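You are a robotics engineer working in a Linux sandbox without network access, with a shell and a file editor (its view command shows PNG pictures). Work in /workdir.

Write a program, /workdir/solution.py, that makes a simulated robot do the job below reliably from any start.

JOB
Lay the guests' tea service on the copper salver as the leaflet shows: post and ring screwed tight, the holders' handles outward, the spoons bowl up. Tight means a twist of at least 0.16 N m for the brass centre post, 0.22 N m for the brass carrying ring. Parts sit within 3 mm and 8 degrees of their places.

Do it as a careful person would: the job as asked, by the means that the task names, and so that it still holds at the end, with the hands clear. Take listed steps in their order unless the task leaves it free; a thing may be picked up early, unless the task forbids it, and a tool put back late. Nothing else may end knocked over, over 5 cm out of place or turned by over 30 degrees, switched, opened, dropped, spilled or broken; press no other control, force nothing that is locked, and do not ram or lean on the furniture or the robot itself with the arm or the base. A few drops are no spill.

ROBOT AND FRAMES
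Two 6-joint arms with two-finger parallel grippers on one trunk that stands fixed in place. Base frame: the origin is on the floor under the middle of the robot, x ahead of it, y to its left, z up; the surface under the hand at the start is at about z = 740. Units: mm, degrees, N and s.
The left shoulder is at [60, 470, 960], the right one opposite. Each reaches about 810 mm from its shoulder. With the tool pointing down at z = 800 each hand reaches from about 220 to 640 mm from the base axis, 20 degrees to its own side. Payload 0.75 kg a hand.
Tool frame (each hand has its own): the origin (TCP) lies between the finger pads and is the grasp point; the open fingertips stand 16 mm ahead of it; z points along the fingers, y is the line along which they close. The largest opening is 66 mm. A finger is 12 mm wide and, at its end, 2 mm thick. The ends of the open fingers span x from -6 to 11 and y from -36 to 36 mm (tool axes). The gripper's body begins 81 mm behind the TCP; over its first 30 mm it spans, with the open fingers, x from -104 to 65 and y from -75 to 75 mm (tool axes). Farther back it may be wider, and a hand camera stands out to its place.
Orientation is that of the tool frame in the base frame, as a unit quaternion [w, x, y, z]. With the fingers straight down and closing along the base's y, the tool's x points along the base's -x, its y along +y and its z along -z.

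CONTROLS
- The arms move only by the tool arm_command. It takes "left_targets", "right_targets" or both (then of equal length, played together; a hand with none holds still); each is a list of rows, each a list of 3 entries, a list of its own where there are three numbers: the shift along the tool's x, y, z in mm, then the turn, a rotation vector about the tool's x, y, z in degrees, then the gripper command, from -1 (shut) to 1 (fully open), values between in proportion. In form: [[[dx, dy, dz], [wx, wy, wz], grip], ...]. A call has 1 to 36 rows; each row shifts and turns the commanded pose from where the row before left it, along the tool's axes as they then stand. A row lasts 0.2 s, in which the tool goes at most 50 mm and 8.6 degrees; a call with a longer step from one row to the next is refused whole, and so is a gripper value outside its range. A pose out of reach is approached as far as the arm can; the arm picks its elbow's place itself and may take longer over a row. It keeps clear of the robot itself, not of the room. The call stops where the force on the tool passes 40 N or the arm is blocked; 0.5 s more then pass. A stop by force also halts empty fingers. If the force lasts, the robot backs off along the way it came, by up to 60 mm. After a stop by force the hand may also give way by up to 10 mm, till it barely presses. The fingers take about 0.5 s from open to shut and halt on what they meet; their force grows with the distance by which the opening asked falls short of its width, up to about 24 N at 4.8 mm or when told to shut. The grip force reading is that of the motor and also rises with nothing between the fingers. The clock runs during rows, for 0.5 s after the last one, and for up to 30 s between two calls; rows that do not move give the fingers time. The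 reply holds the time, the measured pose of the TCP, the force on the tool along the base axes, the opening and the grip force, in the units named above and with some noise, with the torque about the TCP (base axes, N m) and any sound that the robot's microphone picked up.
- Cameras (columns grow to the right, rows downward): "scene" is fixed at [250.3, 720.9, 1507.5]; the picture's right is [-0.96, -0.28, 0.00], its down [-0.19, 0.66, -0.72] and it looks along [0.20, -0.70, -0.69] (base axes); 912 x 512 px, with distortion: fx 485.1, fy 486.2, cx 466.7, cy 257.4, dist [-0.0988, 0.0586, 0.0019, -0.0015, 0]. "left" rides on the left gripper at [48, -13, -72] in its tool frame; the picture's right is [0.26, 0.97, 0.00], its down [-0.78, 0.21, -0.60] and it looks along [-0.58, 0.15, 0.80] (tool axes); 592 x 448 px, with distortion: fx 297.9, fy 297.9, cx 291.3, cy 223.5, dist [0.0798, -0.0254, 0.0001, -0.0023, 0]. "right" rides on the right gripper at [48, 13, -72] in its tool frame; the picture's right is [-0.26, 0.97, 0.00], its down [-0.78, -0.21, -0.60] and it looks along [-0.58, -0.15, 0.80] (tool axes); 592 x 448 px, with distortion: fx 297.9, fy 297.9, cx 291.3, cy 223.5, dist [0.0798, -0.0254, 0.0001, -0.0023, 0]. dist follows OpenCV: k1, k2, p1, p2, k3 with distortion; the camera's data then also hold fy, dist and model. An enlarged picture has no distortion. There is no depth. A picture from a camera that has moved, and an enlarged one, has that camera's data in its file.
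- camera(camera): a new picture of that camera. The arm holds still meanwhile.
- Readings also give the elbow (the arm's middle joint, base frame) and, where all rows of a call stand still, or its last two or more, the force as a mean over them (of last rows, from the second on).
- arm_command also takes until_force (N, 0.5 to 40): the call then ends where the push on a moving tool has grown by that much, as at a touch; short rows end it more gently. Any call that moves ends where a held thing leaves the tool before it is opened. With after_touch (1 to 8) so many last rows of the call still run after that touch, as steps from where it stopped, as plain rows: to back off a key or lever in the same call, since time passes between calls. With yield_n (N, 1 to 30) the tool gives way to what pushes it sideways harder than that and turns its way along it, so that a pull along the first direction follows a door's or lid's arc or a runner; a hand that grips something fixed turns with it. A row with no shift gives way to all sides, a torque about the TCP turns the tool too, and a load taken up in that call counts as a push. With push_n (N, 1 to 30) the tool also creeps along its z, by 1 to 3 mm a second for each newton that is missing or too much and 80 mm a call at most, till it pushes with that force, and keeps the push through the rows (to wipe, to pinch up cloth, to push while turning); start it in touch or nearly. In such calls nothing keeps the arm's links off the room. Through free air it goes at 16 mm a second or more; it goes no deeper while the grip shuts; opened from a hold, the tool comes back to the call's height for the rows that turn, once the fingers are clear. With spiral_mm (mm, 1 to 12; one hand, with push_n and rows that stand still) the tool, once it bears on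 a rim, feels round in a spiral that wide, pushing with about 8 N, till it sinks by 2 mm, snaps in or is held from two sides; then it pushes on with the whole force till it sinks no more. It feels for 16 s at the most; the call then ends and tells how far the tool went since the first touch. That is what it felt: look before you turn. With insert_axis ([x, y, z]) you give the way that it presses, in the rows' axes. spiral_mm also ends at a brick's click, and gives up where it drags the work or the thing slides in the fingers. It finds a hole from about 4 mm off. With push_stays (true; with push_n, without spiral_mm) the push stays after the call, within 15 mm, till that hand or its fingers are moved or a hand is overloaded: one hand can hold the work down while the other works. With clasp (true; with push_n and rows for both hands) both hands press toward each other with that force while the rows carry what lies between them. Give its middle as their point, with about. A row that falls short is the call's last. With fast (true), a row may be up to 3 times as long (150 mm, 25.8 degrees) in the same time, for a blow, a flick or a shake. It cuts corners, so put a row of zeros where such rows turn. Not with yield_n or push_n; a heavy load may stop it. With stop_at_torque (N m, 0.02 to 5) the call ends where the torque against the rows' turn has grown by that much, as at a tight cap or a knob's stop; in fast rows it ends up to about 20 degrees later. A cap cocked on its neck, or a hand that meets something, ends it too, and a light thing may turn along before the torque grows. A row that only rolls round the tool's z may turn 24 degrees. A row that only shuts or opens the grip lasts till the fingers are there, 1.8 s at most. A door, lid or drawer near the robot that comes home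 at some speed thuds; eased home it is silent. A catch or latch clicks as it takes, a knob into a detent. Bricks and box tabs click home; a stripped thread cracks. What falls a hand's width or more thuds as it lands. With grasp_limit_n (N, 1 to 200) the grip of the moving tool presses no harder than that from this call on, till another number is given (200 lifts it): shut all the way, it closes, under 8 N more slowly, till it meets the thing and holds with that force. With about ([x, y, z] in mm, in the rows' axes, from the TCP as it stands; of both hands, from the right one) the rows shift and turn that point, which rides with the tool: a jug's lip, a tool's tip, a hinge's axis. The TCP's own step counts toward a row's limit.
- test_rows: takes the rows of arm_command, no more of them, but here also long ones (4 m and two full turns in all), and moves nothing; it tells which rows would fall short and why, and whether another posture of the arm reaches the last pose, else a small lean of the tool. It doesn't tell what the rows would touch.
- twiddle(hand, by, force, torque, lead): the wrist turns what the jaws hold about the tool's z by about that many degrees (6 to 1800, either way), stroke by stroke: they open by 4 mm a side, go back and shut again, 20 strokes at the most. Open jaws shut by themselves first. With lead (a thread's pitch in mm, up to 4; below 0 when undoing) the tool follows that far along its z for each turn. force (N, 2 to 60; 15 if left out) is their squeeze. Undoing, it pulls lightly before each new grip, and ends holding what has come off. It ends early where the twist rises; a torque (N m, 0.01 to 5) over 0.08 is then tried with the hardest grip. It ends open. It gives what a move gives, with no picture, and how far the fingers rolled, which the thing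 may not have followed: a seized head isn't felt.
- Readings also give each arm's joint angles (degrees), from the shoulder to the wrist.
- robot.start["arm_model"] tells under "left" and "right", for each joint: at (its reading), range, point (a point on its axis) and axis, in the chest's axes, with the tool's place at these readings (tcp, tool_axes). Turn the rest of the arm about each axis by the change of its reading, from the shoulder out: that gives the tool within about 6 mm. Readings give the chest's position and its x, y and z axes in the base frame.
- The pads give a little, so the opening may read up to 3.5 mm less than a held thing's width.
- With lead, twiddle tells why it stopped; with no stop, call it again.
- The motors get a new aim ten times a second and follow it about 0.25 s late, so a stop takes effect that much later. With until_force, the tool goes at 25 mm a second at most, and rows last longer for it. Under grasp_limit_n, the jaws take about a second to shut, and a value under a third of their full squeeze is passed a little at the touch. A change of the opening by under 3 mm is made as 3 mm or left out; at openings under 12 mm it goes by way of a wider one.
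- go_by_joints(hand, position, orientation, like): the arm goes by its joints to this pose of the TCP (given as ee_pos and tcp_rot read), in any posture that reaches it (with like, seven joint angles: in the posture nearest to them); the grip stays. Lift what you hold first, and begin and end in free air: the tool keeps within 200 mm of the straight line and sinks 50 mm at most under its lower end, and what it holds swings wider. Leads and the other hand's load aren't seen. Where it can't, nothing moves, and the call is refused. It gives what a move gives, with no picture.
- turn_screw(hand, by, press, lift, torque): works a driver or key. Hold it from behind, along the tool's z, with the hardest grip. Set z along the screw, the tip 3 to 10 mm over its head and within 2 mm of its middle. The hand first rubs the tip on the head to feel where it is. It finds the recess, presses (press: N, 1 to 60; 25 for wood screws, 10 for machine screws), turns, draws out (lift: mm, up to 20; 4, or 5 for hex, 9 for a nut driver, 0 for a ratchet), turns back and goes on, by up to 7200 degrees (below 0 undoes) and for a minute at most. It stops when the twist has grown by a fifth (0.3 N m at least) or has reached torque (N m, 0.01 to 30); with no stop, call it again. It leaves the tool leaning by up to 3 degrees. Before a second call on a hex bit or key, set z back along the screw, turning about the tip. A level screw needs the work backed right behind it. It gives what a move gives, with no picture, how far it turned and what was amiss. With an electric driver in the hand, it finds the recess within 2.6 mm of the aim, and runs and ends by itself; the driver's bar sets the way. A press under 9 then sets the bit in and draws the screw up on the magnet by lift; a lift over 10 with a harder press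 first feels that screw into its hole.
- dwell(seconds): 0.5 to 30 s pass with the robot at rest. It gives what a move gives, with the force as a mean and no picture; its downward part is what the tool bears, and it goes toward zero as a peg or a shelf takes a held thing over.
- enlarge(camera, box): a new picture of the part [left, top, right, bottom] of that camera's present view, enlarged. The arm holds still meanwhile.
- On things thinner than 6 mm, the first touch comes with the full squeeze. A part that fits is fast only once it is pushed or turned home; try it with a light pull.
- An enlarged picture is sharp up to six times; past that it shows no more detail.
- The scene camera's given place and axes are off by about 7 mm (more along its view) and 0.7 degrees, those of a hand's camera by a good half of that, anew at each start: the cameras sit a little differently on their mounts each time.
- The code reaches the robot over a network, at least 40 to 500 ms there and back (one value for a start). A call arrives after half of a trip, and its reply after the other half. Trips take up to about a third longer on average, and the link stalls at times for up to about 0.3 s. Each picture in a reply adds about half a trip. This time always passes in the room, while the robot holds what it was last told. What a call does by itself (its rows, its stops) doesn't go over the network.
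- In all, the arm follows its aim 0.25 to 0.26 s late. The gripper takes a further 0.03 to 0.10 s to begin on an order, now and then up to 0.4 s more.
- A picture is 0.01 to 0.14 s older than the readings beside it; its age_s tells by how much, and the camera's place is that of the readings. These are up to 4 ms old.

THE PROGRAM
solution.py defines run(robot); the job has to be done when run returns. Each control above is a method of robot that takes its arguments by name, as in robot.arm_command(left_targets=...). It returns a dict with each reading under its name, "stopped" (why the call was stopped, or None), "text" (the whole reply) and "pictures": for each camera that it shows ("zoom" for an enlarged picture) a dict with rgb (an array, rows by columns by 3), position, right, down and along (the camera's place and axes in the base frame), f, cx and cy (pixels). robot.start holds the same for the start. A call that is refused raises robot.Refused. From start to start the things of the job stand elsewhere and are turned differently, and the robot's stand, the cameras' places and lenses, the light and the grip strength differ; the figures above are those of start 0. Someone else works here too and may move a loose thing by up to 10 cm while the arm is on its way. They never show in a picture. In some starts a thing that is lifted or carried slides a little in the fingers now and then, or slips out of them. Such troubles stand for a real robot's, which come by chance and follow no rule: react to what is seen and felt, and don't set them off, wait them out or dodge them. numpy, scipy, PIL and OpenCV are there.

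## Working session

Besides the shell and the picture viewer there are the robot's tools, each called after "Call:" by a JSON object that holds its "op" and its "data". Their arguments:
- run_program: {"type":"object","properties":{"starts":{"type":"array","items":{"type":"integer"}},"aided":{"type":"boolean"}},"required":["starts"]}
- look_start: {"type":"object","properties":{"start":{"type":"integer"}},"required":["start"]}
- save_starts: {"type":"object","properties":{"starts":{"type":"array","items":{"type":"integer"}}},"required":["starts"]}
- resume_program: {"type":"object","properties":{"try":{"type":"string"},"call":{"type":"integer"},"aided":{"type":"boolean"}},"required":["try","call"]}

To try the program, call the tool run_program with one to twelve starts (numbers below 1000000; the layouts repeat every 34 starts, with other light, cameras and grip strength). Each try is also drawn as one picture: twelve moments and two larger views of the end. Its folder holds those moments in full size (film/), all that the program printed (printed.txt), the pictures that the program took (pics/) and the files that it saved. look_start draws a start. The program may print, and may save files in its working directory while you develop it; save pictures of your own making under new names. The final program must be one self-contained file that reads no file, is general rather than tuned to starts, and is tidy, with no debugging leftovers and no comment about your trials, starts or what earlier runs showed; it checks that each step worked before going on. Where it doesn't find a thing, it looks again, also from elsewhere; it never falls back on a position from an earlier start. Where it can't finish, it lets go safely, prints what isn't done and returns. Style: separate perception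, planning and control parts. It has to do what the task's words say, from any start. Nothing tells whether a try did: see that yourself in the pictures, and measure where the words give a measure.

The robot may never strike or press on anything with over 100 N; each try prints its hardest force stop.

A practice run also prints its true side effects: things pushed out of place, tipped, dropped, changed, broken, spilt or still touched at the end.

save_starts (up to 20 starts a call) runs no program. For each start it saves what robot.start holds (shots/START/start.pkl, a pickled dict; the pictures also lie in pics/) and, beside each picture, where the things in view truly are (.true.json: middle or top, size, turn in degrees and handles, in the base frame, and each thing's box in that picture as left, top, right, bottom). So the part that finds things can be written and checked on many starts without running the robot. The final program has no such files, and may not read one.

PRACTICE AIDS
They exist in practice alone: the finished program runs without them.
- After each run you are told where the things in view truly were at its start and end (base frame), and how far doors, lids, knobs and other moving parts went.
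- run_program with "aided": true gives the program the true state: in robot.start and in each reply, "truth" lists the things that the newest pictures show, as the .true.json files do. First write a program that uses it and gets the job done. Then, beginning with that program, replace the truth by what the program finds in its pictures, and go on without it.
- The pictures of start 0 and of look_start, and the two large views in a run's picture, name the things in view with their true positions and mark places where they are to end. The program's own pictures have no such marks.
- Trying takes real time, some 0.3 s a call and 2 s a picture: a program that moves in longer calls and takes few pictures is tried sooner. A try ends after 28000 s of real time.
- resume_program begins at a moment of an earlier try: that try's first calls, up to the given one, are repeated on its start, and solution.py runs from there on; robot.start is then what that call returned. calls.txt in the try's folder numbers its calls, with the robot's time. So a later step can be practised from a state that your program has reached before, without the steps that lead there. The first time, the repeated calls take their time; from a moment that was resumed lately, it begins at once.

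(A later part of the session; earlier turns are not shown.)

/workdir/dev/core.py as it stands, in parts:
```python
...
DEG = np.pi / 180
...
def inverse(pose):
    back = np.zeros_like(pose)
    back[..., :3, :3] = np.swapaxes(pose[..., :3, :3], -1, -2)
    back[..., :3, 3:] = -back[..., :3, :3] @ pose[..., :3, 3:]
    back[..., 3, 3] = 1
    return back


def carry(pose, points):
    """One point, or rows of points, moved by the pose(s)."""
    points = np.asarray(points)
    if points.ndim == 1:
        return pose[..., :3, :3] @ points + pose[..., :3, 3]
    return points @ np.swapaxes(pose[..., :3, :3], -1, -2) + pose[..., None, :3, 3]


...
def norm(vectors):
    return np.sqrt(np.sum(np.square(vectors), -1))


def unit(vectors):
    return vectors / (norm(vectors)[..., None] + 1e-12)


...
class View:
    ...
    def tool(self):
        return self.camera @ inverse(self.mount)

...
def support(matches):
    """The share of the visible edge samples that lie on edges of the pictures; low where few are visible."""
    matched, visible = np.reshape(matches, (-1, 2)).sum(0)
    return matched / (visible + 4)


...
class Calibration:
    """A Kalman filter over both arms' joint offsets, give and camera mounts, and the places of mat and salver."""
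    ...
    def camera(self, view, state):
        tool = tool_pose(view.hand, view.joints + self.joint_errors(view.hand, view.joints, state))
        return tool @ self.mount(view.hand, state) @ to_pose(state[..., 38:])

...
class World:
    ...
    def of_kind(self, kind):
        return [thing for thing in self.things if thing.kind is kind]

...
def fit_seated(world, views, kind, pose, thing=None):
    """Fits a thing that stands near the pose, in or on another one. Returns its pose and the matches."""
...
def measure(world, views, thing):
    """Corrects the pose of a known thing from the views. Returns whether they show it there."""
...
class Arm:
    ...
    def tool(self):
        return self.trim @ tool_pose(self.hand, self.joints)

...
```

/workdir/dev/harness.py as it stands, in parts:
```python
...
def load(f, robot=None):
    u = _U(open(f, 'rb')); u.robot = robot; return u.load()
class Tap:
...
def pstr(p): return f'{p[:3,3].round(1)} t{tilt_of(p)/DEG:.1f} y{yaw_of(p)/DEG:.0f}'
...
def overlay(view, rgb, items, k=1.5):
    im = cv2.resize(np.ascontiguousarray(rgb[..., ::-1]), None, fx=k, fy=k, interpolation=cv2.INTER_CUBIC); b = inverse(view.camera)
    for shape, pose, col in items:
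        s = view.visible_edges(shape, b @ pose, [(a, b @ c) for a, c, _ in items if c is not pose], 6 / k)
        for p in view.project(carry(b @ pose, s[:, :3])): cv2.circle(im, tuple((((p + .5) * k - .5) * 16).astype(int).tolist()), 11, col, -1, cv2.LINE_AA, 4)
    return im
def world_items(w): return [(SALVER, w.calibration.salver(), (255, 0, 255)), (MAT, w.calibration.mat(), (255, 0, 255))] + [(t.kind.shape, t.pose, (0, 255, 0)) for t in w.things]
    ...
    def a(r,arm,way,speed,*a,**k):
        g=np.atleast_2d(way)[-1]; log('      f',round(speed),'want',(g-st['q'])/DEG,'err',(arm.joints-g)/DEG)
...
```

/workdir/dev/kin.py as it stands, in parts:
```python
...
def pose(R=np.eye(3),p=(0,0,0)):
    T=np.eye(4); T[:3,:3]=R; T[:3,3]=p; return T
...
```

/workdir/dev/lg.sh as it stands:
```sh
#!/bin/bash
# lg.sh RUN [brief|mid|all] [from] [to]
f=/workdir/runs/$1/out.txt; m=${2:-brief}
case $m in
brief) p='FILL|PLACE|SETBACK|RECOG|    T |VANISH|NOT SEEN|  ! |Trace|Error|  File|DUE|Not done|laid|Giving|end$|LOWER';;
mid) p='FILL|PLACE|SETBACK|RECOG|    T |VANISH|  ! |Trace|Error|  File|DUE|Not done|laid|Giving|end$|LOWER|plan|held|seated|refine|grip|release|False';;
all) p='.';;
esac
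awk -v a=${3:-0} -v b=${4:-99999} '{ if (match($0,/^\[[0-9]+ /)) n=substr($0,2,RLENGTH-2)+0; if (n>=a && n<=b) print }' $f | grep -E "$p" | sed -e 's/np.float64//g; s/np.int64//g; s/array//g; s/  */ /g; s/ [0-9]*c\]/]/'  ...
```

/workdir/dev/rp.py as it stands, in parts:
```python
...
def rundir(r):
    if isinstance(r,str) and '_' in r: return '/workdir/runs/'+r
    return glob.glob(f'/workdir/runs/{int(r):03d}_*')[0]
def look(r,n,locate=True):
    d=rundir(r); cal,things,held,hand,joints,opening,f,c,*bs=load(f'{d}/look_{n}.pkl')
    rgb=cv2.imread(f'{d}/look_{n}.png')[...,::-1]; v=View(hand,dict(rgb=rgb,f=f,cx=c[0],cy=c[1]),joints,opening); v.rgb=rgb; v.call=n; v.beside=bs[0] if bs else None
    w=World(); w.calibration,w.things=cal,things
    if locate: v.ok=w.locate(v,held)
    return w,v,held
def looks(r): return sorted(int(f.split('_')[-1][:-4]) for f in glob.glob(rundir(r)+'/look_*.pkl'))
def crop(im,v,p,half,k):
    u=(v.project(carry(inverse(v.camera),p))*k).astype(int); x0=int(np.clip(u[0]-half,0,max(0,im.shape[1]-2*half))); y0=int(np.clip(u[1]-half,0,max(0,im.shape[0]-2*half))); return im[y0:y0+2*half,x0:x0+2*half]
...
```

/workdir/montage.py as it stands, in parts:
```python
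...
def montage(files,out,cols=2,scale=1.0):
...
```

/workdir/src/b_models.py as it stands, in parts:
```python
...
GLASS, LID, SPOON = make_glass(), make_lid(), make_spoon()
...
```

```bash
cd /workdir; W=150 dev/lg.sh 032_start42 mid 924 1271 | grep -vE "release| grip|LOWER short|plan watch" | cut -c1-135 | head -120
```

```text
[925 1464s] seated spoon [632.4 -57.9 751.6] t7.6 y82 moved [-0.8 1.3 -0.3] sup 0.68 [[78.0, 110.0]]
[931 1475s] SETBACK the spoon doesn't come up
[937 1480s] seated spoon [632.3 -58.9 751.8] t8.1 y74 moved [ 2.2 4.9 -0.2] sup 0.4 [[40.0, 95.0]]
[937 1480s] SETBACK the spoon isn't where it was
[946 1501s] seated spoon [425.3 182.8 756. ] t1.7 y1 moved [0.4 0.1 0. ] sup 0.12 [[0.0, 0.0], [0.0, 0.0], [3.0, 21.0], [0.0, 0.0]]
[946 1501s] seated spoon [423.4 49.8 756. ] t3.7 y107 moved [0.2 0.1 0. ] sup 0.38 [[4.0, 11.0], [0.0, 0.0], [12.0, 29.0], [5.0, 12.0]]
[946 1501s] seated spoon [555.1 47.5 756. ] t3.8 y11 moved [-1. -0.6 0. ] sup 0.49 [[20.0, 46.0], [14.0, 19.0], [15.0, 33.0], [7.0, 11.
[946 1501s] seated spoon [631.3 -16. 752.1] t7.7 y156 moved [0.1 1.9 0.1] sup 0.33 [[13.0, 55.0], [4.0, 55.0], [15.0, 47.0], [39.0, 55.
[946 1501s] seated spoon [630.4 -59.4 751.9] t3.2 y131 moved [-0.7 0.4 -0.1] sup 0.42 [[23.0, 60.0], [23.0, 62.0], [17.0, 48.0], [37.0,
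[946 1501s] refine spoon [588.7 27.1 757.3] t90.0 y-63 moved [-5.1 1.4 3. ] sup 0.33 [[15.0, 43.0], [13.0, 49.0], [19.0, 44.0]]
[946 1501s] refine spoon [514.6 -12.1 756.1] t90.0 y118 moved [-1. 6.4 1.8] sup 0.29 [[13.0, 48.0], [15.0, 49.0], [16.0, 52.0]]
[946 1501s] refine spoon [662. 66.4 737. ] t85.5 y-7 moved [ 5.3 3. -7.5] sup 0.24 [[9.0, 60.0], [18.0, 35.0], [12.0, 61.0]]
[946 1501s] RECOGNISE [ 58. -261.88] [ 218. -101.88] True 4 views; missing ['spoon']
[959 1541s] seated spoon [424.5 182.5 756. ] t1.0 y1 moved [0.2 0. 0. ] sup 0.11 [[0.0, 0.0], [0.0, 0.0], [2.0, 21.0], [0.0, 0.0], [2.0
[959 1541s] seated spoon [423.8 50.5 756. ] t8.4 y12 moved [-0.2 1. 0. ] sup 0.38 [[6.0, 14.0], [0.0, 0.0], [7.0, 25.0], [9.0, 24.0], [
[959 1541s] seated spoon [556.6 49.1 756.3] t2.1 y146 moved [-0.4 -0.2 0.3] sup 0.39 [[20.0, 48.0], [13.0, 20.0], [15.0, 38.0], [5.0, 1
[959 1541s] seated spoon [632.4 -18.1 752. ] t4.0 y2 moved [ 1.3 -0.3 0. ] sup 0.25 [[12.0, 49.0], [5.0, 53.0], [16.0, 43.0], [22.0, 59
[959 1541s] seated spoon [633.1 -59.5 752.1] t7.2 y105 moved [2.1 0.3 0.1] sup 0.51 [[34.0, 59.0], [37.0, 64.0], [15.0, 47.0], [7.0, 23
[959 1541s] PLACE spoon None off [ -27.5 -126.3 -4.3] tilt 7.2 yaw 60
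[959 1541s] RECOGNISE [ -12. -331.88] [288. -31.88] True 10 views; missing [] 
 T spoon [627. -60. 804.] t7 None
[959 1541s] FILL spoon 1
[959 1541s] plan ('spoon', '[633.1 -59.5 752.1] t7.2 y105', 'right', (8.1), ([423.99, 49.51, 756. ]))
[962 1557s] seated spoon [632.7 -60.3 751.9] t7.7 y82 moved [-0.4 -0.8 -0.1] sup 0.63 [[59.0, 91.0]]
[965 1562s] seated spoon [630.9 -59.8 751.9] t5.4 y65 moved [-1.9 0.5 0. ] sup 0.37 [[41.0, 106.0]]
[965 1562s] SETBACK the spoon isn't where it was
[976 1584s] seated spoon [425. 182.8 756. ] t5.5 y103 moved [ 0.3 0.1 -0. ] sup 0.3 [[4.0, 11.0], [0.0, 0.0], [0.0, 0.0]]
[976 1584s] seated spoon [423.9 49.8 756.1] t4.2 y104 moved [0.4 0.1 0.1] sup 0.38 [[19.0, 47.0], [0.0, 0.0], [0.0, 0.0]]
[976 1584s] seated spoon [557.2 49.2 755.8] t8.3 y154 moved [ 0.8 0.6 -0.2] sup 0.56 [[36.0, 54.0], [0.0, 0.0], [31.0, 61.0]]
[976 1584s] PLACE spoon 3 off [-6.4 1.3 -0.8] tilt 8.3 yaw 110
[976 1584s] RECOGNISE [ 61.39 -252.41] [221.39 -92.41] True 3 views; missing [] 
 T spoon [551. 45. 807.] t8 3
[976 1584s] FILL spoon 1
[976 1584s] plan ('spoon', '[ 630.5 -102.6 752.1] t3.8 y82', 'right', (6.3), ([423.48, 49.78, 756. ]))
[980 1593s] seated spoon [ 631.5 -100.7 751.9] t7.0 y84 moved [ 0.9 2. -0.2] sup 0.64 [[60.0, 90.0]]
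[983 1597s] seated spoon [ 632.4 -101.2 751.7] t7.3 y85 moved [ 0.9 -0.5 -0.2] sup 0.61 [[65.0, 102.0]]
[986 1603s] SETBACK the spoon doesn't come up
[992 1608s] seated spoon [ 633.6 -102.2 752. ] t8.4 y72 moved [ 3.2 -0.2 0. ] sup 0.66 [[68.0, 99.0]]
[992 1608s] PLACE spoon None off [ -54.2 -155.6 -4.6] tilt 8.4 yaw 28
[992 1608s] FILL spoon 1
[992 1608s] plan ('spoon', '[ 633.6 -102.2 752. ] t8.4 y72', 'right', (6.6), ([423.3 , 49.16, 756. ]))
[996 1621s] locate right False mat [487.03 117.63 -0.22 3.66 -2.91 -0.56] trim [ 0. 0. 0. 0. -0. -0.] tool [ 615. -134. 877.]
[996 1621s] seated spoon [ 630.5 -102. 752. ] t3.8 y78 moved [-3.1 0.2 -0. ] sup 0.48 [[41.0, 82.0]]
[999 1626s] seated spoon [ 631.3 -102.9 752.1] t7.3 y68 moved [ 0.9 -0.8 0.1] sup 0.7 [[82.0, 113.0]]
[1015 1647s] held spoon change [-0.1 0.1 -0.1 6.1 -0. 0.4] foot [-53.3 -7.6 75.5] dfoot [-0.1 -8.3 -0.5] [ 621.6 -102.9 804.5] t1.8 y82
[1021 1660s] held spoon change [-5.8 0.4 -0.4 -1.7 3.1 1.4] foot [-54.7 -6.1 78.1] dfoot [-1.4 1.5 2.6] [425.8 50.1 803.5] t3.4 y73 sup
[1030 1674s] held spoon change [ 0. -0.3 0. -0.4 0. 1.2] foot [-54.6 -7. 78.1] dfoot [ 0.1 -0.9 0. ] [422.7 50.7 804.4] t0.5 y73 sup 0.
[1033 1676s] held spoon change [-0. 0.1 0.9 1.4 0.8 -0.9] foot [-53.6 -8. 79.6] dfoot [ 1. -1. 1.5] [421. 52.1 804.8] t0.9 y76 sup 0.66
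[1042 1689s] held spoon change [-0.3 -0.1 -0.9 -1.1 1.2 2.8] foot [-51.8 -9.1 80. ] dfoot [ 1.8 -1.1 0.4] [423.3 50.2 756. ] t1.2 y71 s
[1042 1689s] LOWER beside False [-0.11 0.25]
[1048 1696s] seated spoon [419.1 52.3 756. ] t1.0 y76 moved [-4.4 2. 0.5] sup 0.5 [[32.0, 70.0], [25.0, 38.0]]
[1048 1696s] PLACE spoon 2 off [-0.4 -1.5 -0.1] tilt 1.0 yaw 122
[1048 1696s] FILL spoon 1
[1048 1696s] plan ('spoon', '[419.1 52.3 756. ] t1.0 y76', 'left', (1.1), None)
[1054 1719s] seated spoon [424.6 49. 756.1] t1.8 y72 moved [ 5.5 -3.4 0.1] sup 0.59 [[55.0, 90.0]]
[1057 1724s] seated spoon [424.3 49.2 756. ] t1.5 y74 moved [-0.4 0.2 -0.1] sup 0.55 [[59.0, 104.0]]
[1064 1734s] held spoon change [ 0.1 -0.7 0. 0.5 0. 4.2] foot [ 4.9 -0.6 95.1] dfoot [ 0.1 -1.2 0. ] [427. 48.2 810.2] t2.5 y68 sup 0.7
[1071 1753s] held spoon change [-4.2 -0.1 -0.7 -0.6 5.3 -5.7] foot [ 9.4 -0.5 93.6] dfoot [ 4.5 0. -1.5] [424.6 178.5 810.6] t5.2 y95 s
[1074 1757s] held spoon change [ 0.9 1.2 1.4 0.5 -1.4 -2.7] foot [ 7.8 -0.5 95.2] dfoot [-1.5 0.1 1.6] [421.6 185.9 806. ] t1.6 y92 sup
[1086 1775s] held spoon change [-0. 0. -0. -0.5 0. -0.8] foot [ 7.8 0.4 95.2] dfoot [-0. 0.8 0. ] [422.4 182.4 808.9] t0.1 y90 sup 0.68
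[1089 1777s] held spoon change [ 0.1 -0.3 0.4 0.2 1.3 -0.5] foot [10.1 -0.2 95.4] dfoot [ 2.3 -0.6 0.2] [422.2 181.6 808.3] t1.1 y90 su
[1098 1789s] held spoon change [-0.1 0.2 -1.1 -0.4 -1. -0.6] foot [ 8.3 0.5 94.4] dfoot [-1.8 0.8 -1. ] [424.2 185.4 756.8] t1.3 y89 su
[1098 1789s] LOWER beside False [0.15 0.62]
[1104 1796s] seated spoon [425.3 183.3 755.7] t1.3 y79 moved [ 0.9 -2.6 -1. ] sup 0.66 [[61.0, 97.0], [28.0, 34.0]]
[1104 1796s] PLACE spoon 1 off [-0.7 0. -0.3] tilt 1.3 yaw -145
[1104 1796s] FILL spoon 2
[1104 1796s] plan ('spoon', '[ 631.5 -144.3 751.7] t5.4 y89', 'right', (1.5), None)
[1109 1819s] locate right False mat [486.87 117.4 -0.23 2.73 -1.1 -0.3 ] trim [ 0. 0. 0. 0. -0. -0.] tool [ 614. -160. 887.]
[1109 1819s] seated spoon [ 631.3 -142.4 751.9] t9.7 y83 moved [-0.1 1.9 0.2] sup 0.67 [[62.0, 89.0]]
[1112 1824s] locate right False mat [486.87 117.4 -0.23 2.73 -1.1 -0.3 ] trim [0. 0. 0. 0. 0. 0.] tool [ 609. -158. 867.]
[1112 1824s] seated spoon [ 630.4 -143.9 751.9] t4.3 y86 moved [-1. -1.5 0. ] sup 0.42 [[43.0, 100.0]]
[1112 1824s] SETBACK the spoon isn't where it was
[1122 1843s] seated spoon [422.4 50.2 756. ] t0.0 y0 moved [0. 0. 0.] sup 0.0 [[0.0, 0.0], [0.0, 0.0], [0.0, 0.0]]
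[1122 1843s] seated spoon [630.6 -18.4 752. ] t4.5 y3 moved [-0.2 -0.1 0. ] sup 0.24 [[16.0, 46.0], [0.0, 15.0], [0.0, 0.0]]
[1122 1843s] seated spoon [633.6 -61.3 752. ] t10.7 y78 moved [ 3. -0.9 -0. ] sup 0.58 [[24.0, 52.0], [45.0, 62.0], [0.0, 0.0]]
[1122 1843s] PLACE spoon None off [ -28. -126.4 -4.9] tilt 10.7 yaw 34
[1122 1843s] RECOGNISE [ 57.69 -343.17] [ 217.69 -183.17] True 3 views; missing [] 
 T spoon [624. -61. 803.] t11 None
[1122 1843s] FILL spoon 2
[1122 1843s] plan ('spoon', '[633.6 -61.3 752. ] t10.7 y78', 'right', (1.8), None)
[1125 1856s] seated spoon [632. -59.1 752. ] t7.5 y96 moved [-1.6 2.2 0.1] sup 0.68 [[49.0, 68.0]]
[1128 1859s] seated spoon [631. -61.1 752.1] t4.8 y94 moved [-0.9 -1.9 0.1] sup 0.41 [[36.0, 85.0]]
[1128 1859s] SETBACK the spoon isn't where it was
[1136 1872s] locate right False mat [486.73 117.24 -0.26 2.9 -1.15 -0.28] trim [ 0. 0. 0. 0. -0. -0.] tool [ 651. -198. 911.]
[1138 1876s] seated spoon [422.5 50.2 756. ] t0.0 y0 moved [0. 0. 0.] sup 0.0 [[0.0, 0.0], [0.0, 0.0], [0.0, 0.0], [0.0, 0.0]]
[1138 1876s] seated spoon [630.6 -18.1 752. ] t3.8 y13 moved [-0.1 0.4 -0. ] sup 0.13 [[4.0, 68.0], [17.0, 54.0], [1.0, 19.0], [5.0, 74
[1138 1876s] seated spoon [631.4 -61.5 751.8] t5.0 y141 moved [ 0.9 -1.1 -0.2] sup 0.43 [[32.0, 78.0], [34.0, 58.0], [17.0, 46.0], [23.
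[1138 1876s] seated spoon [ 630.4 -102.1 751.9] t1.1 y100 moved [ 0.1 0.3 -0.1] sup 0.31 [[57.0, 83.0], [4.0, 57.0], [19.0, 62.0], [5.0
[1138 1876s] seated spoon [ 631.2 -145. 752. ] t6.8 y99 moved [ 1.1 -0.5 -0. ] sup 0.48 [[25.0, 74.0], [46.0, 57.0], [19.0, 77.0], [40.
[1138 1876s] refine spoon [590.5 27.7 752.2] t90.2 y-60 moved [-0. 1.1 -2.2] sup 0.25 [[18.0, 60.0], [17.0, 67.0], [11.0, 55.0]]
[1138 1876s] refine spoon [595.6 42.1 753.7] t90.9 y-49 moved [-0.6 -1.2 -0.6] sup 0.3 [[21.0, 59.0], [19.0, 51.0], [12.0, 59.0]]
[1138 1876s] refine spoon [601.6 53.4 750.3] t85.8 y-42 moved [-6.6 2.1 -4.1] sup 0.28 [[15.0, 52.0], [23.0, 62.0], [11.0, 58.0]]
[1138 1876s] refine spoon [659.8 -32.7 752. ] t89.1 y-178 moved [ 6.3 3.4 -2.3] sup 0.31 [[18.0, 51.0], [13.0, 49.0], [23.0, 71.0]]
[1138 1876s] refine spoon [660.4 45.3 754.4] t90.0 y-6 moved [7.1 1.2 0. ] sup 0.17 [[9.0, 39.0], [11.0, 65.0], [9.0, 61.0]]
[1138 1876s] RECOGNISE [ 59.24 -256.41] [219.24 -96.41] True 4 views; missing ['spoon']
[1153 1921s] seated spoon [421.1 49.4 756. ] t4.0 y150 moved [-0.3 0. -0. ] sup 0.34 [[0.0, 0.0], [0.0, 0.0], [0.0, 0.0], [0.0, 0.0], [
[1153 1921s] seated spoon [630.9 -18.9 752. ] t4.5 y9 moved [ 0.2 -0.5 -0. ] sup 0.16 [[4.0, 75.0], [15.0, 54.0], [2.0, 18.0], [4.0, 76
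[1153 1921s] seated spoon [631.5 -62.2 751.8] t5.3 y148 moved [ 1. -1.8 -0.2] sup 0.37 [[27.0, 77.0], [33.0, 54.0], [12.0, 47.0], [20.0
[1153 1921s] seated spoon [ 629.5 -104.3 752. ] t3.6 y90 moved [-0.7 -1.9 0. ] sup 0.26 [[36.0, 80.0], [5.0, 56.0], [22.0, 67.0], [9.0,
[1153 1921s] seated spoon [ 630.5 -144.4 751.3] t5.9 y92 moved [ 0.4 0. -0.7] sup 0.54 [[19.0, 62.0], [52.0, 58.0], [25.0, 81.0], [37.0
[1153 1921s] PLACE spoon None off [ -82.6 -187. -5. ] tilt 5.9 yaw 48
[1153 1921s] RECOGNISE [ -10.76 -326.41] [289.24 -26.41] True 11 views; missing [] 
 T spoon [ 625. -145. 803.] t6 None
[1153 1921s] FILL spoon 2
[1153 1921s] plan ('spoon', '[ 630.5 -144.4 751.3] t5.9 y92', 'right', (1.6), None)
[1156 1938s] seated spoon [ 631.6 -143. 752. ] t8.5 y82 moved [1.2 1.4 0.6] sup 0.7 [[66.0, 90.0]]
[1159 1942s] seated spoon [ 631.1 -142.7 751.8] t8.5 y79 moved [-0.5 0.3 -0.2] sup 0.7 [[75.0, 103.0]]
[1166 1951s] held spoon change [-0.1 0.5 -0. 0.6 -0. -0.6] foot [40.9 -0.8 87.1] dfoot [-0.1 -0.8 -0. ] [ 632.8 -142.5 806.1] t9.4 y83 
[1172 1965s] held spoon change [-1.1 -0.2 1.3 -1.2 2.6 -2.1] foot [43.6 -0.8 86.5] dfoot [ 2.7 0. -0.6] [420. 48. 809.3] t2.3 y17 sup 0
[1188 1985s] held spoon change [-0.2 -0. 1.4 -0.4 -0.6 -2.6] foot [42.4 -2.2 88.3] dfoot [-1.2 -1.4 1.8] [425.9 50.8 756.6] t1.8 y17 su
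[1188 1985s] LOWER beside False [3.01 1.61]
[1194 1991s] seated spoon [423.3 49.2 755.7] t1.2 y19 moved [-3.3 0.3 -1.4] sup 0.61 [[60.0, 95.0], [28.0, 46.0]]
[1194 1991s] PLACE spoon 2 off [ 0.7 -0.7 -0.3] tilt 1.2 yaw 65
[1194 1991s] FILL inspect
[1216 2049s] seated post [489.8 114.7 764.3] t1.5 y76 moved [-0.7 -0.6 0.3] sup 0.56 [[0.0, 0.0], [0.0, 0.0], [5.0, 15.0], [5.0, 22.0],
[1216 2049s] PLACE post 0 off [-1.1 -0.8 0.3] tilt 1.5 yaw 76
[1216 2049s] seated dish [489.8 114.8 844.5] t0.3 y138 moved [-0.2 0.4 0.6] sup 0.58 [[0.0, 0.0], [0.0, 0.0], [0.0, 0.0], [154.0, 314.0
[1216 2049s] PLACE dish 0 off [ 0.4 -0.3 0.5] tilt 0.3 yaw 139
[1216 2049s] seated ring [489.2 114.6 877.9] t2.2 y-152 moved [-0.4 0. -0.1] sup 0.6 [[0.0, 0.0], [0.0, 0.0], [0.0, 0.0], [106.0, 193.0
[1216 2049s] PLACE ring 0 off [ 0.6 0.1 -0.1] tilt 2.2 yaw -151
```

```bash
cd /workdir/dev; cat > t43.py <<'EOF'
from rp import *
out=[]
for run,n in [a.split(':') for a in sys.argv[1:]]:
    w,v,h=look(run,int(n)); th=min(w.of_kind(SPOON),key=lambda t:norm(t.pose[:2,3]-v.tool[:2,3]))
    p,m=fit_seated(w,[v],SPOON,th.pose,th); th.pose=p; print(n,pstr(p),support(m))
    K=3.2; c=carry(p,[0,0,65.]); 
    out+=[crop(overlay(v,v.rgb,[],K),v,c,250,K),crop(overlay(v,v.rgb,world_items(w),K),v,c,250,K)]
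cv2.imwrite('/workdir/v/m.png',np.vstack([np.hstack(out[0::2]),np.hstack(out[1::2])]))
EOF
python3 t43.py 032_start42:1112 032_start42:965 032_start42:1128 032_start42:1159
```

```text
1112 [ 630.4 -143.9  751.9] t4.3 y86 0.41768134000505175
965 [631.3 -60.2 752. ] t5.3 y73 0.3747504668256046
1128 [633.1 -61.1 752.1] t5.3 y108 0.49197038636481927
1159 [ 631.1 -142.7  751.8] t8.5 y79 0.6874432192658478
```

View /workdir/v/m.png

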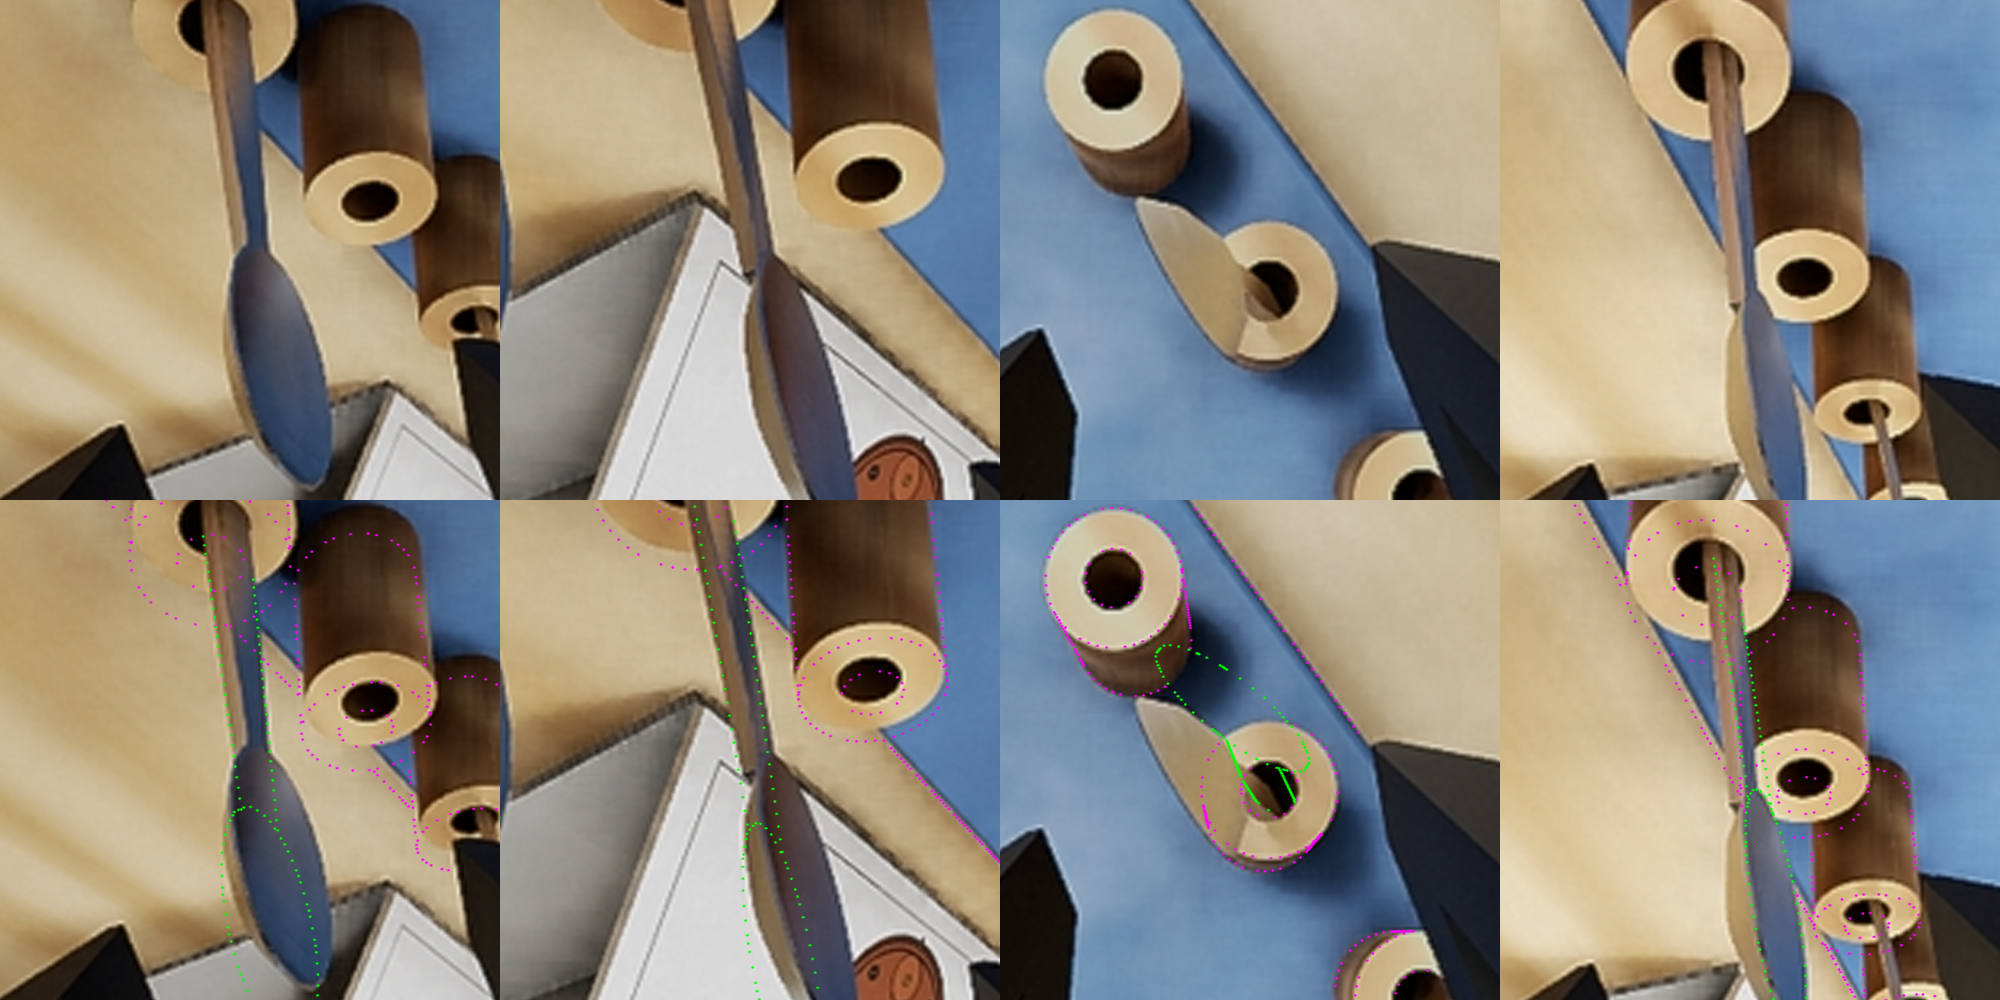

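```bash
cd /workdir/dev; cat > t44.py <<'EOF'
from rp import *
# find close views of seated spoons, flat-on or edge-on
rows=[]
for run in ['032_start41','032_start42','032_start43','032_start44']:
    for n in looks(run):
        cal,things,held,hand,joints,opening,f,c,*bs=load(f'{rundir(run)}/look_{n}.pkl')
        class V: pass
        v=V(); v.hand=hand; v.joints=joints
        cam=cal.camera(v,np.r_[cal.state,np.zeros(6)])
        for t in things:
            if t.kind is SPOON:
                e=carry(inverse(t.pose),cam[:3,3])-[0,0,70]; p=carry(inverse(cam)@t.pose,np.array([[0,0,35.],[0,0,105]]))
                if (np.abs(p[:,0]/p[:,2])<.9).all() and (np.abs(p[:,1]/p[:,2])<.7).all() and (p[:,2]>0).all():
                    rows.append((run,n,things.index(t),norm(e),*unit(e)))
flat=sorted(rows,key=lambda r:-abs(r[5])/r[3])[:12]; edge=sorted(rows,key=lambda r:-abs(r[4])**3/r[3])[:6]
out=[]
for r in flat[::2]+edge[:3]:
    print(r[:3],np.round(r[3:],2)); w,v,h=look(r[0],r[1]); th=w.things[r[2]]; measure(w,[v],th)
    K=r[3]/42; c=carry(th.pose,[0,0,68.]); out+=[crop(overlay(v,v.rgb,[],K),v,c,220,K)]
out=[cv2.resize(o,(440,440)) for o in out]
cv2.imwrite('/workdir/v/m.png',np.vstack([np.hstack(out[i:i+3]) for i in (0,3,6)]))
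EOF
python3 t44.py
```

```text
('032_start43', 1056, 18) [116.08   0.14   0.99  -0.06]
('032_start43', 1026, 18) [144.38   0.12   0.95   0.28]
('032_start41', 871, 0) [137.95   0.5    0.65   0.57]
('032_start43', 1214, 16) [204.72   0.29   0.94  -0.21]
('032_start43', 1068, 18) [152.55  -0.11   0.68   0.72]
('032_start41', 1112, 17) [202.88  -0.19   0.88   0.43]
('032_start41', 958, 18) [118.99   0.91   0.1    0.41]
('032_start43', 869, 18) [125.95   0.89   0.11   0.44]
('032_start41', 970, 18) [135.38   0.9    0.08   0.44]
```

View /workdir/v/m.png

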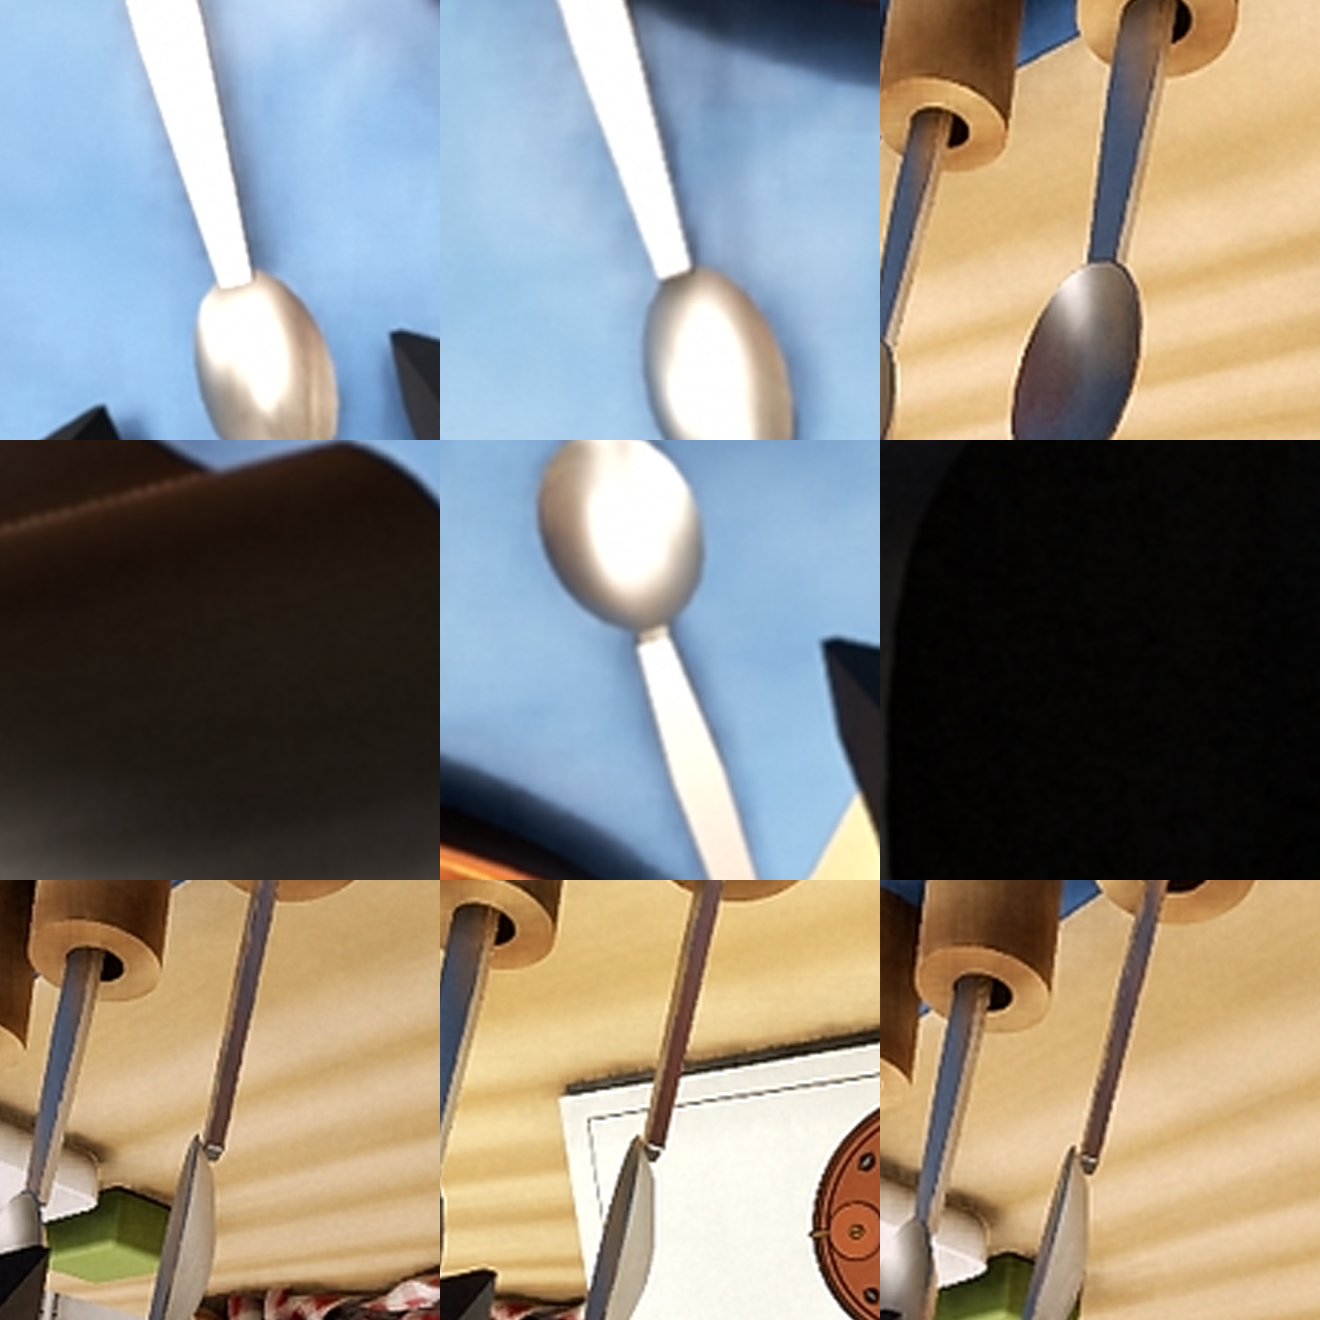

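```bash
cd /workdir; grep -c "locate .* True" runs/032_*/out.txt; grep "locate .* False" runs/032_*/out.txt | cut -c1-200 | sed 's/  */ /g' | sed 's/trim.*tool/tool/'; cat dev/show.py; dev/lg.sh 032_start45 all
```

```text
runs/032_start40/out.txt:222
runs/032_start41/out.txt:188
runs/032_start42/out.txt:218
runs/032_start43/out.txt:207
runs/032_start44/out.txt:211
runs/032_start45/out.txt:7
runs/032_start40/out.txt:[418 988s 135c] locate right False mat [486.09 121.27 0.16 -0.1 -1.42 -0.08] tool [ 515. -229. 983.]
runs/032_start40/out.txt:[1027 2192s 446c] locate right False mat [486.03 121.26 0.17 2.01 3.16 -0.61] tool [ 592. -268. 789.]
runs/032_start40/out.txt:[1091 2316s 457c] locate left False mat [485.91 121.11 0.15 1.68 2.96 -0.4 ] tool [367. -39. 805.]
runs/032_start40/out.txt:[1209 2569s 483c] locate right False mat [485.88 121.08 0.15 2.32 -0.82 -0.48] tool [401. 114. 901.]
runs/032_start41/out.txt:[534 975s 72c] locate left False mat [437.37 122.32 0.34 3.78 -3.06 -1.94] tool [266. 307. 792.]
runs/032_start41/out.txt:[729 1391s 102c] locate right False mat [437.24 122.1 0.32 4.21 -2.8 -0.45] tool [ 277. -211. 794.]
runs/032_start41/out.txt:[753 1443s 106c] locate right False mat [437.28 122.19 0.32 4.16 -2.57 -0.28] tool [ 492. -274. 815.]
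runs/032_start41/out.txt:[756 1447s 106c] locate right False mat [437.28 122.19 0.32 4.16 -2.57 -0.28] tool [ 492. -280. 797.]
runs/032_start41/out.txt:[762 1457s 107c] locate right False mat [437.28 122.19 0.32 4.16 -2.57 -0.28] tool [ 490. -286. 789.]
runs/032_start41/out.txt:[847 1630s 117c] locate right False mat [437.18 122.18 0.32 4.61 -3.13 -0.56] tool [ 569. -210. 803.]
runs/032_start41/out.txt:[852 1638s 118c] locate right False mat [437.18 122.18 0.32 4.61 -3.13 -0.56] tool [ 575. -202. 802.]
runs/032_start42/out.txt:[224 349s 30c] locate left False mat [487.5 118.79 -0.17 -0.07 -2.07 0.18] tool [379. -79. 789.]
runs/032_start42/out.txt:[715 1094s 94c] locate left False mat [487.37 118.16 -0.21 2.87 -1.2 -0.48] tool [ 308. -152. 810.]
runs/032_start42/out.txt:[727 1109s 95c] locate left False mat [487.37 118.15 -0.21 2.87 -1.21 -0.48] tool [ 311. -174. 788.]
runs/032_start42/out.txt:[756 1158s 99c] locate right False mat [487.34 118.1 -0.21 2.96 -1.36 -0.38] tool [ 393. -202. 799.]
runs/032_start42/out.txt:[782 1204s 103c] locate right False mat [487.51 118.34 -0.18 3.46 -1.06 -0.34] tool [ 581. -288. 794.]
runs/032_start42/out.txt:[786 1209s 104c] locate right False mat [487.51 118.34 -0.18 3.46 -1.06 -0.34] tool [ 580. -287. 786.]
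runs/032_start42/out.txt:[834 1298s 110c] locate right False mat [487.38 118.15 -0.19 3.2 -1.74 -0.51] tool [ 609. -233. 814.]
runs/032_start42/out.txt:[837 1302s 110c] locate right False mat [487.38 118.15 -0.19 3.2 -1.74 -0.51] tool [ 618. -222. 800.]
runs/032_start42/out.txt:[844 1310s 110c] locate right False mat [487.38 118.15 -0.19 3.2 -1.74 -0.51] tool [ 622. -210. 797.]
runs/032_start42/out.txt:[996 1621s 151c] locate right False mat [487.03 117.63 -0.22 3.66 -2.91 -0.56] tool [ 615. -134. 877.]
runs/032_start42/out.txt:[1109 1819s 182c] locate right False mat [486.87 117.4 -0.23 2.73 -1.1 -0.3 ] tool [ 614. -160. 887.]
runs/032_start42/out.txt:[1112 1824s 183c] locate right False mat [486.87 117.4 -0.23 2.73 -1.1 -0.3 ] tool [ 609. -158. 867.]
runs/032_start42/out.txt:[1136 1872s 189c] locate right False mat [486.73 117.24 -0.26 2.9 -1.15 -0.28] tool [ 651. -198. 911.]
runs/032_start43/out.txt:[760 1166s 98c] locate right False mat [488.18 114.43 -0.81 -26.07 11.8 3.35] tool [ 523. -280. 820.]
runs/032_start43/out.txt:[763 1170s 99c] locate right False mat [488.18 114.43 -0.81 -26.07 11.8 3.35] tool [ 524. -280. 797.]
runs/032_start43/out.txt:[767 1175s 99c] locate right False mat [488.18 114.43 -0.81 -26.07 11.8 3.35] tool [ 523. -281. 788.]
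runs/032_start43/out.txt:[878 1366s 119c] locate left False mat [487.91 114.2 -0.83 -25.21 12.43 3.32] tool [620. -25. 908.]
runs/032_start44/out.txt:[253 459s 68c] locate right False mat [485.69 66.9 -0.09 -26.07 19.09 2.23] tool [446. 54. 911.]
runs/032_start44/out.txt:[686 1107s 125c] locate left False mat [486.82 66.05 -0.13 -19.85 21.31 2.53] tool [339. 588. 797.]
runs/032_start44/out.txt:[689 1110s 125c] locate left False mat [486.82 66.05 -0.13 -19.85 21.31 2.53] tool [340. 572. 786.]
runs/032_start44/out.txt:[693 1116s 126c] locate left False mat [486.82 66.05 -0.13 -19.85 21.31 2.53] tool [342. 553. 781.]
runs/032_start44/out.txt:[711 1153s 130c] locate right False mat [486.81 66.03 -0.13 -20.19 21.63 2.65] tool [ 486. -318. 818.]
runs/032_start44/out.txt:[714 1156s 130c] locate right False mat [486.81 66.03 -0.13 -20.19 21.63 2.65] tool [ 489. -322. 797.]
runs/032_start44/out.txt:[718 1161s 131c] locate right False mat [486.81 66.03 -0.13 -20.19 21.63 2.65] tool [ 496. -324. 792.]
runs/032_start44/out.txt:[761 1235s 142c] locate right False mat [486.72 65.96 -0.14 -20.27 21.66 2.92] tool [ 380. -249. 805.]
runs/032_start44/out.txt:[790 1286s 151c] locate right False mat [486.59 65.84 -0.15 -19.28 21.65 3.23] tool [ 540. -252. 803.]
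runs/032_start44/out.txt:[964 1602s 198c] locate right False mat [486.49 65.9 -0.18 -18.82 18.94 2.44] tool [ 615. -125. 868.]
runs/032_start45/out.txt:[19 37s 7c] locate left False mat [486.74 168.86 -0.09 -0.19 -0.1 -0.04] tool [570. 121. 919.]
from rp import *
r=sys.argv[1]; ims=[]; k=float(os.environ.get('K',1.3))
for n in sys.argv[2:]:
    w,v,held=look(r,int(n)); items=world_items(w)
    if held:
        ih=fit_held(w,[v],*held); items.append((held[0].shape,v.tool@(held[1] if ih is None else ih),(0,0,255) if ih is None else (0,255,255)))
    im=overlay(v,v.rgb,[] if os.environ.get('RAW') else items,k); cv2.putText(im,n,(5,25),0,.9,(0,0,255),2); ims.append(im)
montage(ims,'/workdir/v/m.png',int(os.environ.get('C',2)))
[5 8s] locate left True mat [492.42 164.05 -1.83 -0.25 -0.05 0.03] trim [ 0. -0. 0.01 0. -0. -0. ] tool [ 264. 170. 1010.]
[7 12s] locate left True mat [489.23 170.58 0. -0.37 -0.21 0.02] trim [-0.13 -0.08 0.16 0.04 -0.01 -0. ] tool [ 259. 277. 1009.]
[9 16s] locate left True mat [488.61 169.43 0.03 -0.35 -0.37 -0.06] trim [-0.47 -0.44 -0.12 0.01 -0.01 0.04] tool [527. 274. 941.]
[11 20s] locate left True mat [488.7 169.33 0.15 -0.33 -0.39 -0.07] trim [-0.32 -0.6 0.34 0.1 0.05 0.01] tool [399. 417. 917.]
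[14 25s] locate left True mat [487.04 168.18 -0.1 -0.22 -0.04 -0.04] trim [-0.5 0.4 -0.23 -0.04 -0.09 -0.04] tool [456. 101. 927.]
[17 32s] locate left True mat [486.74 168.86 -0.09 -0.19 -0.1 -0.04] trim [ 0.34 -0.61 -0.02 0.1 0.03 -0.01] tool [481. 497. 942.]
[19 37s] locate left False mat [486.74 168.86 -0.09 -0.19 -0.1 -0.04] trim [0. 0. 0. 0. 0. 0.] tool [570. 121. 919.]
[19 37s] SETBACK the salver isn't where it was
Giving up: the salver isn't where it was.
[22 45s] locate left True mat [487.48 168.32 -0.03 -0.29 -0.13 -0.03] trim [-0.06 -0.02 -0.22 0.01 -0.05 -0. ] tool [ 289. 218. 1052.]
Not done: 1 x post, 1 x dish, 1 x ring, 4 x holder, 4 x glass, 4 x lid, 4 x spoon
[23 50s] end
```

```bash
cd /workdir/dev; cat > t45.py <<'EOF'
from rp import *
ims=[]
fv=Calibration.fit_view
def g(self,view,a,b,pushed,*k):
    r=fv(self,view,a,b,pushed,*k); print('    ',pushed,k,r[2].round().tolist(),(r[0][38:]/[1,1,1,DEG,DEG,DEG]).round(2)); return r
Calibration.fit_view=g
for run,n in [a.split(':') for a in sys.argv[1:]]:
    print(run,n); w,v,held=look('032_start'+run if len(run)<4 else run,int(n)); im=overlay(v,v.rgb,world_items(w),1.1); cv2.putText(im,f'{run}:{n} {v.ok}',(5,25),0,.9,(0,0,255),2); ims.append(im)
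montage(ims,'/workdir/v/m.png',3)
EOF
python3 t45.py 45:19 44:253 40:1209 40:418 42:1112 42:1136 42:996 41:756 42:224
```

```text
45 19
     0 () [[165.0, 413.0], [116.0, 152.0]] [-0.3  -0.09 -0.41 -0.04 -0.12  0.02]
     8 () [[195.0, 412.0], [118.0, 152.0]] [-0.56 -0.2   0.44  0.02 -0.13  0.06]
     25 () [[194.0, 412.0], [118.0, 152.0]] [-0.55 -0.2   0.41  0.02 -0.14  0.06]
     55 () [[196.0, 413.0], [118.0, 152.0]] [-0.56 -0.21  0.49  0.03 -0.13  0.06]
44 253
     0 () [[243.0, 615.0], [43.0, 60.0]] [ 0.64 -0.26  0.39  0.05  0.    0.11]
     8 () [[296.0, 623.0], [56.0, 61.0]] [ 0.54 -0.16  1.03 -0.02  0.02  0.1 ]
     25 () [[294.0, 623.0], [56.0, 61.0]] [ 0.52 -0.17  1.02 -0.02  0.02  0.1 ]
     55 () [[294.0, 625.0], [56.0, 61.0]] [ 0.42 -0.12  0.99 -0.01  0.04  0.09]
40 1209
     0 () [[128.0, 363.0], [36.0, 39.0]] [ 0.2   0.3   0.06 -0.11  0.02  0.03]
     8 () [[153.0, 361.0], [36.0, 39.0]] [-0.05  0.28  0.4  -0.06 -0.03  0.03]
     25 () [[155.0, 360.0], [36.0, 39.0]] [-0.05  0.21  0.27 -0.05 -0.06  0.04]
     55 () [[157.0, 362.0], [36.0, 39.0]] [-0.05  0.28  0.47 -0.03 -0.09  0.04]
40 418
     0 () [[35.0, 91.0], [52.0, 68.0]] [ 0.38 -0.46 -0.1   0.09 -0.01  0.04]
     8 () [[38.0, 93.0], [53.0, 68.0]] [ 0.26 -0.43 -0.28  0.12  0.03  0.01]
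     25 () [[39.0, 93.0], [53.0, 68.0]] [ 0.26 -0.43 -0.3   0.12  0.02  0.02]
     55 () [[39.0, 93.0], [53.0, 68.0]] [ 0.25 -0.42 -0.3   0.12  0.02  0.01]
42 1112
     0 () [[19.0, 60.0], [18.0, 66.0]] [-0.61  0.43 -0.04 -0.06 -0.02  0.  ]
42 1136
     0 () [[41.0, 70.0], [31.0, 116.0]] [ 0.94 -0.58 -0.2   0.1   0.13 -0.02]
42 996
     0 () [[55.0, 92.0], [31.0, 141.0]] [ 0.84 -0.54 -0.41  0.12  0.07  0.04]
41 756
     0 () [[0.0, 0.0], [5.0, 5.0]] [ 0.02  0.06  0.06 -0.    0.01 -0.01]
42 224
     0 () [[0.0, 0.0], [3.0, 7.0]] [ 0.02  0.08 -0.02 -0.01  0.   -0.  ]
```

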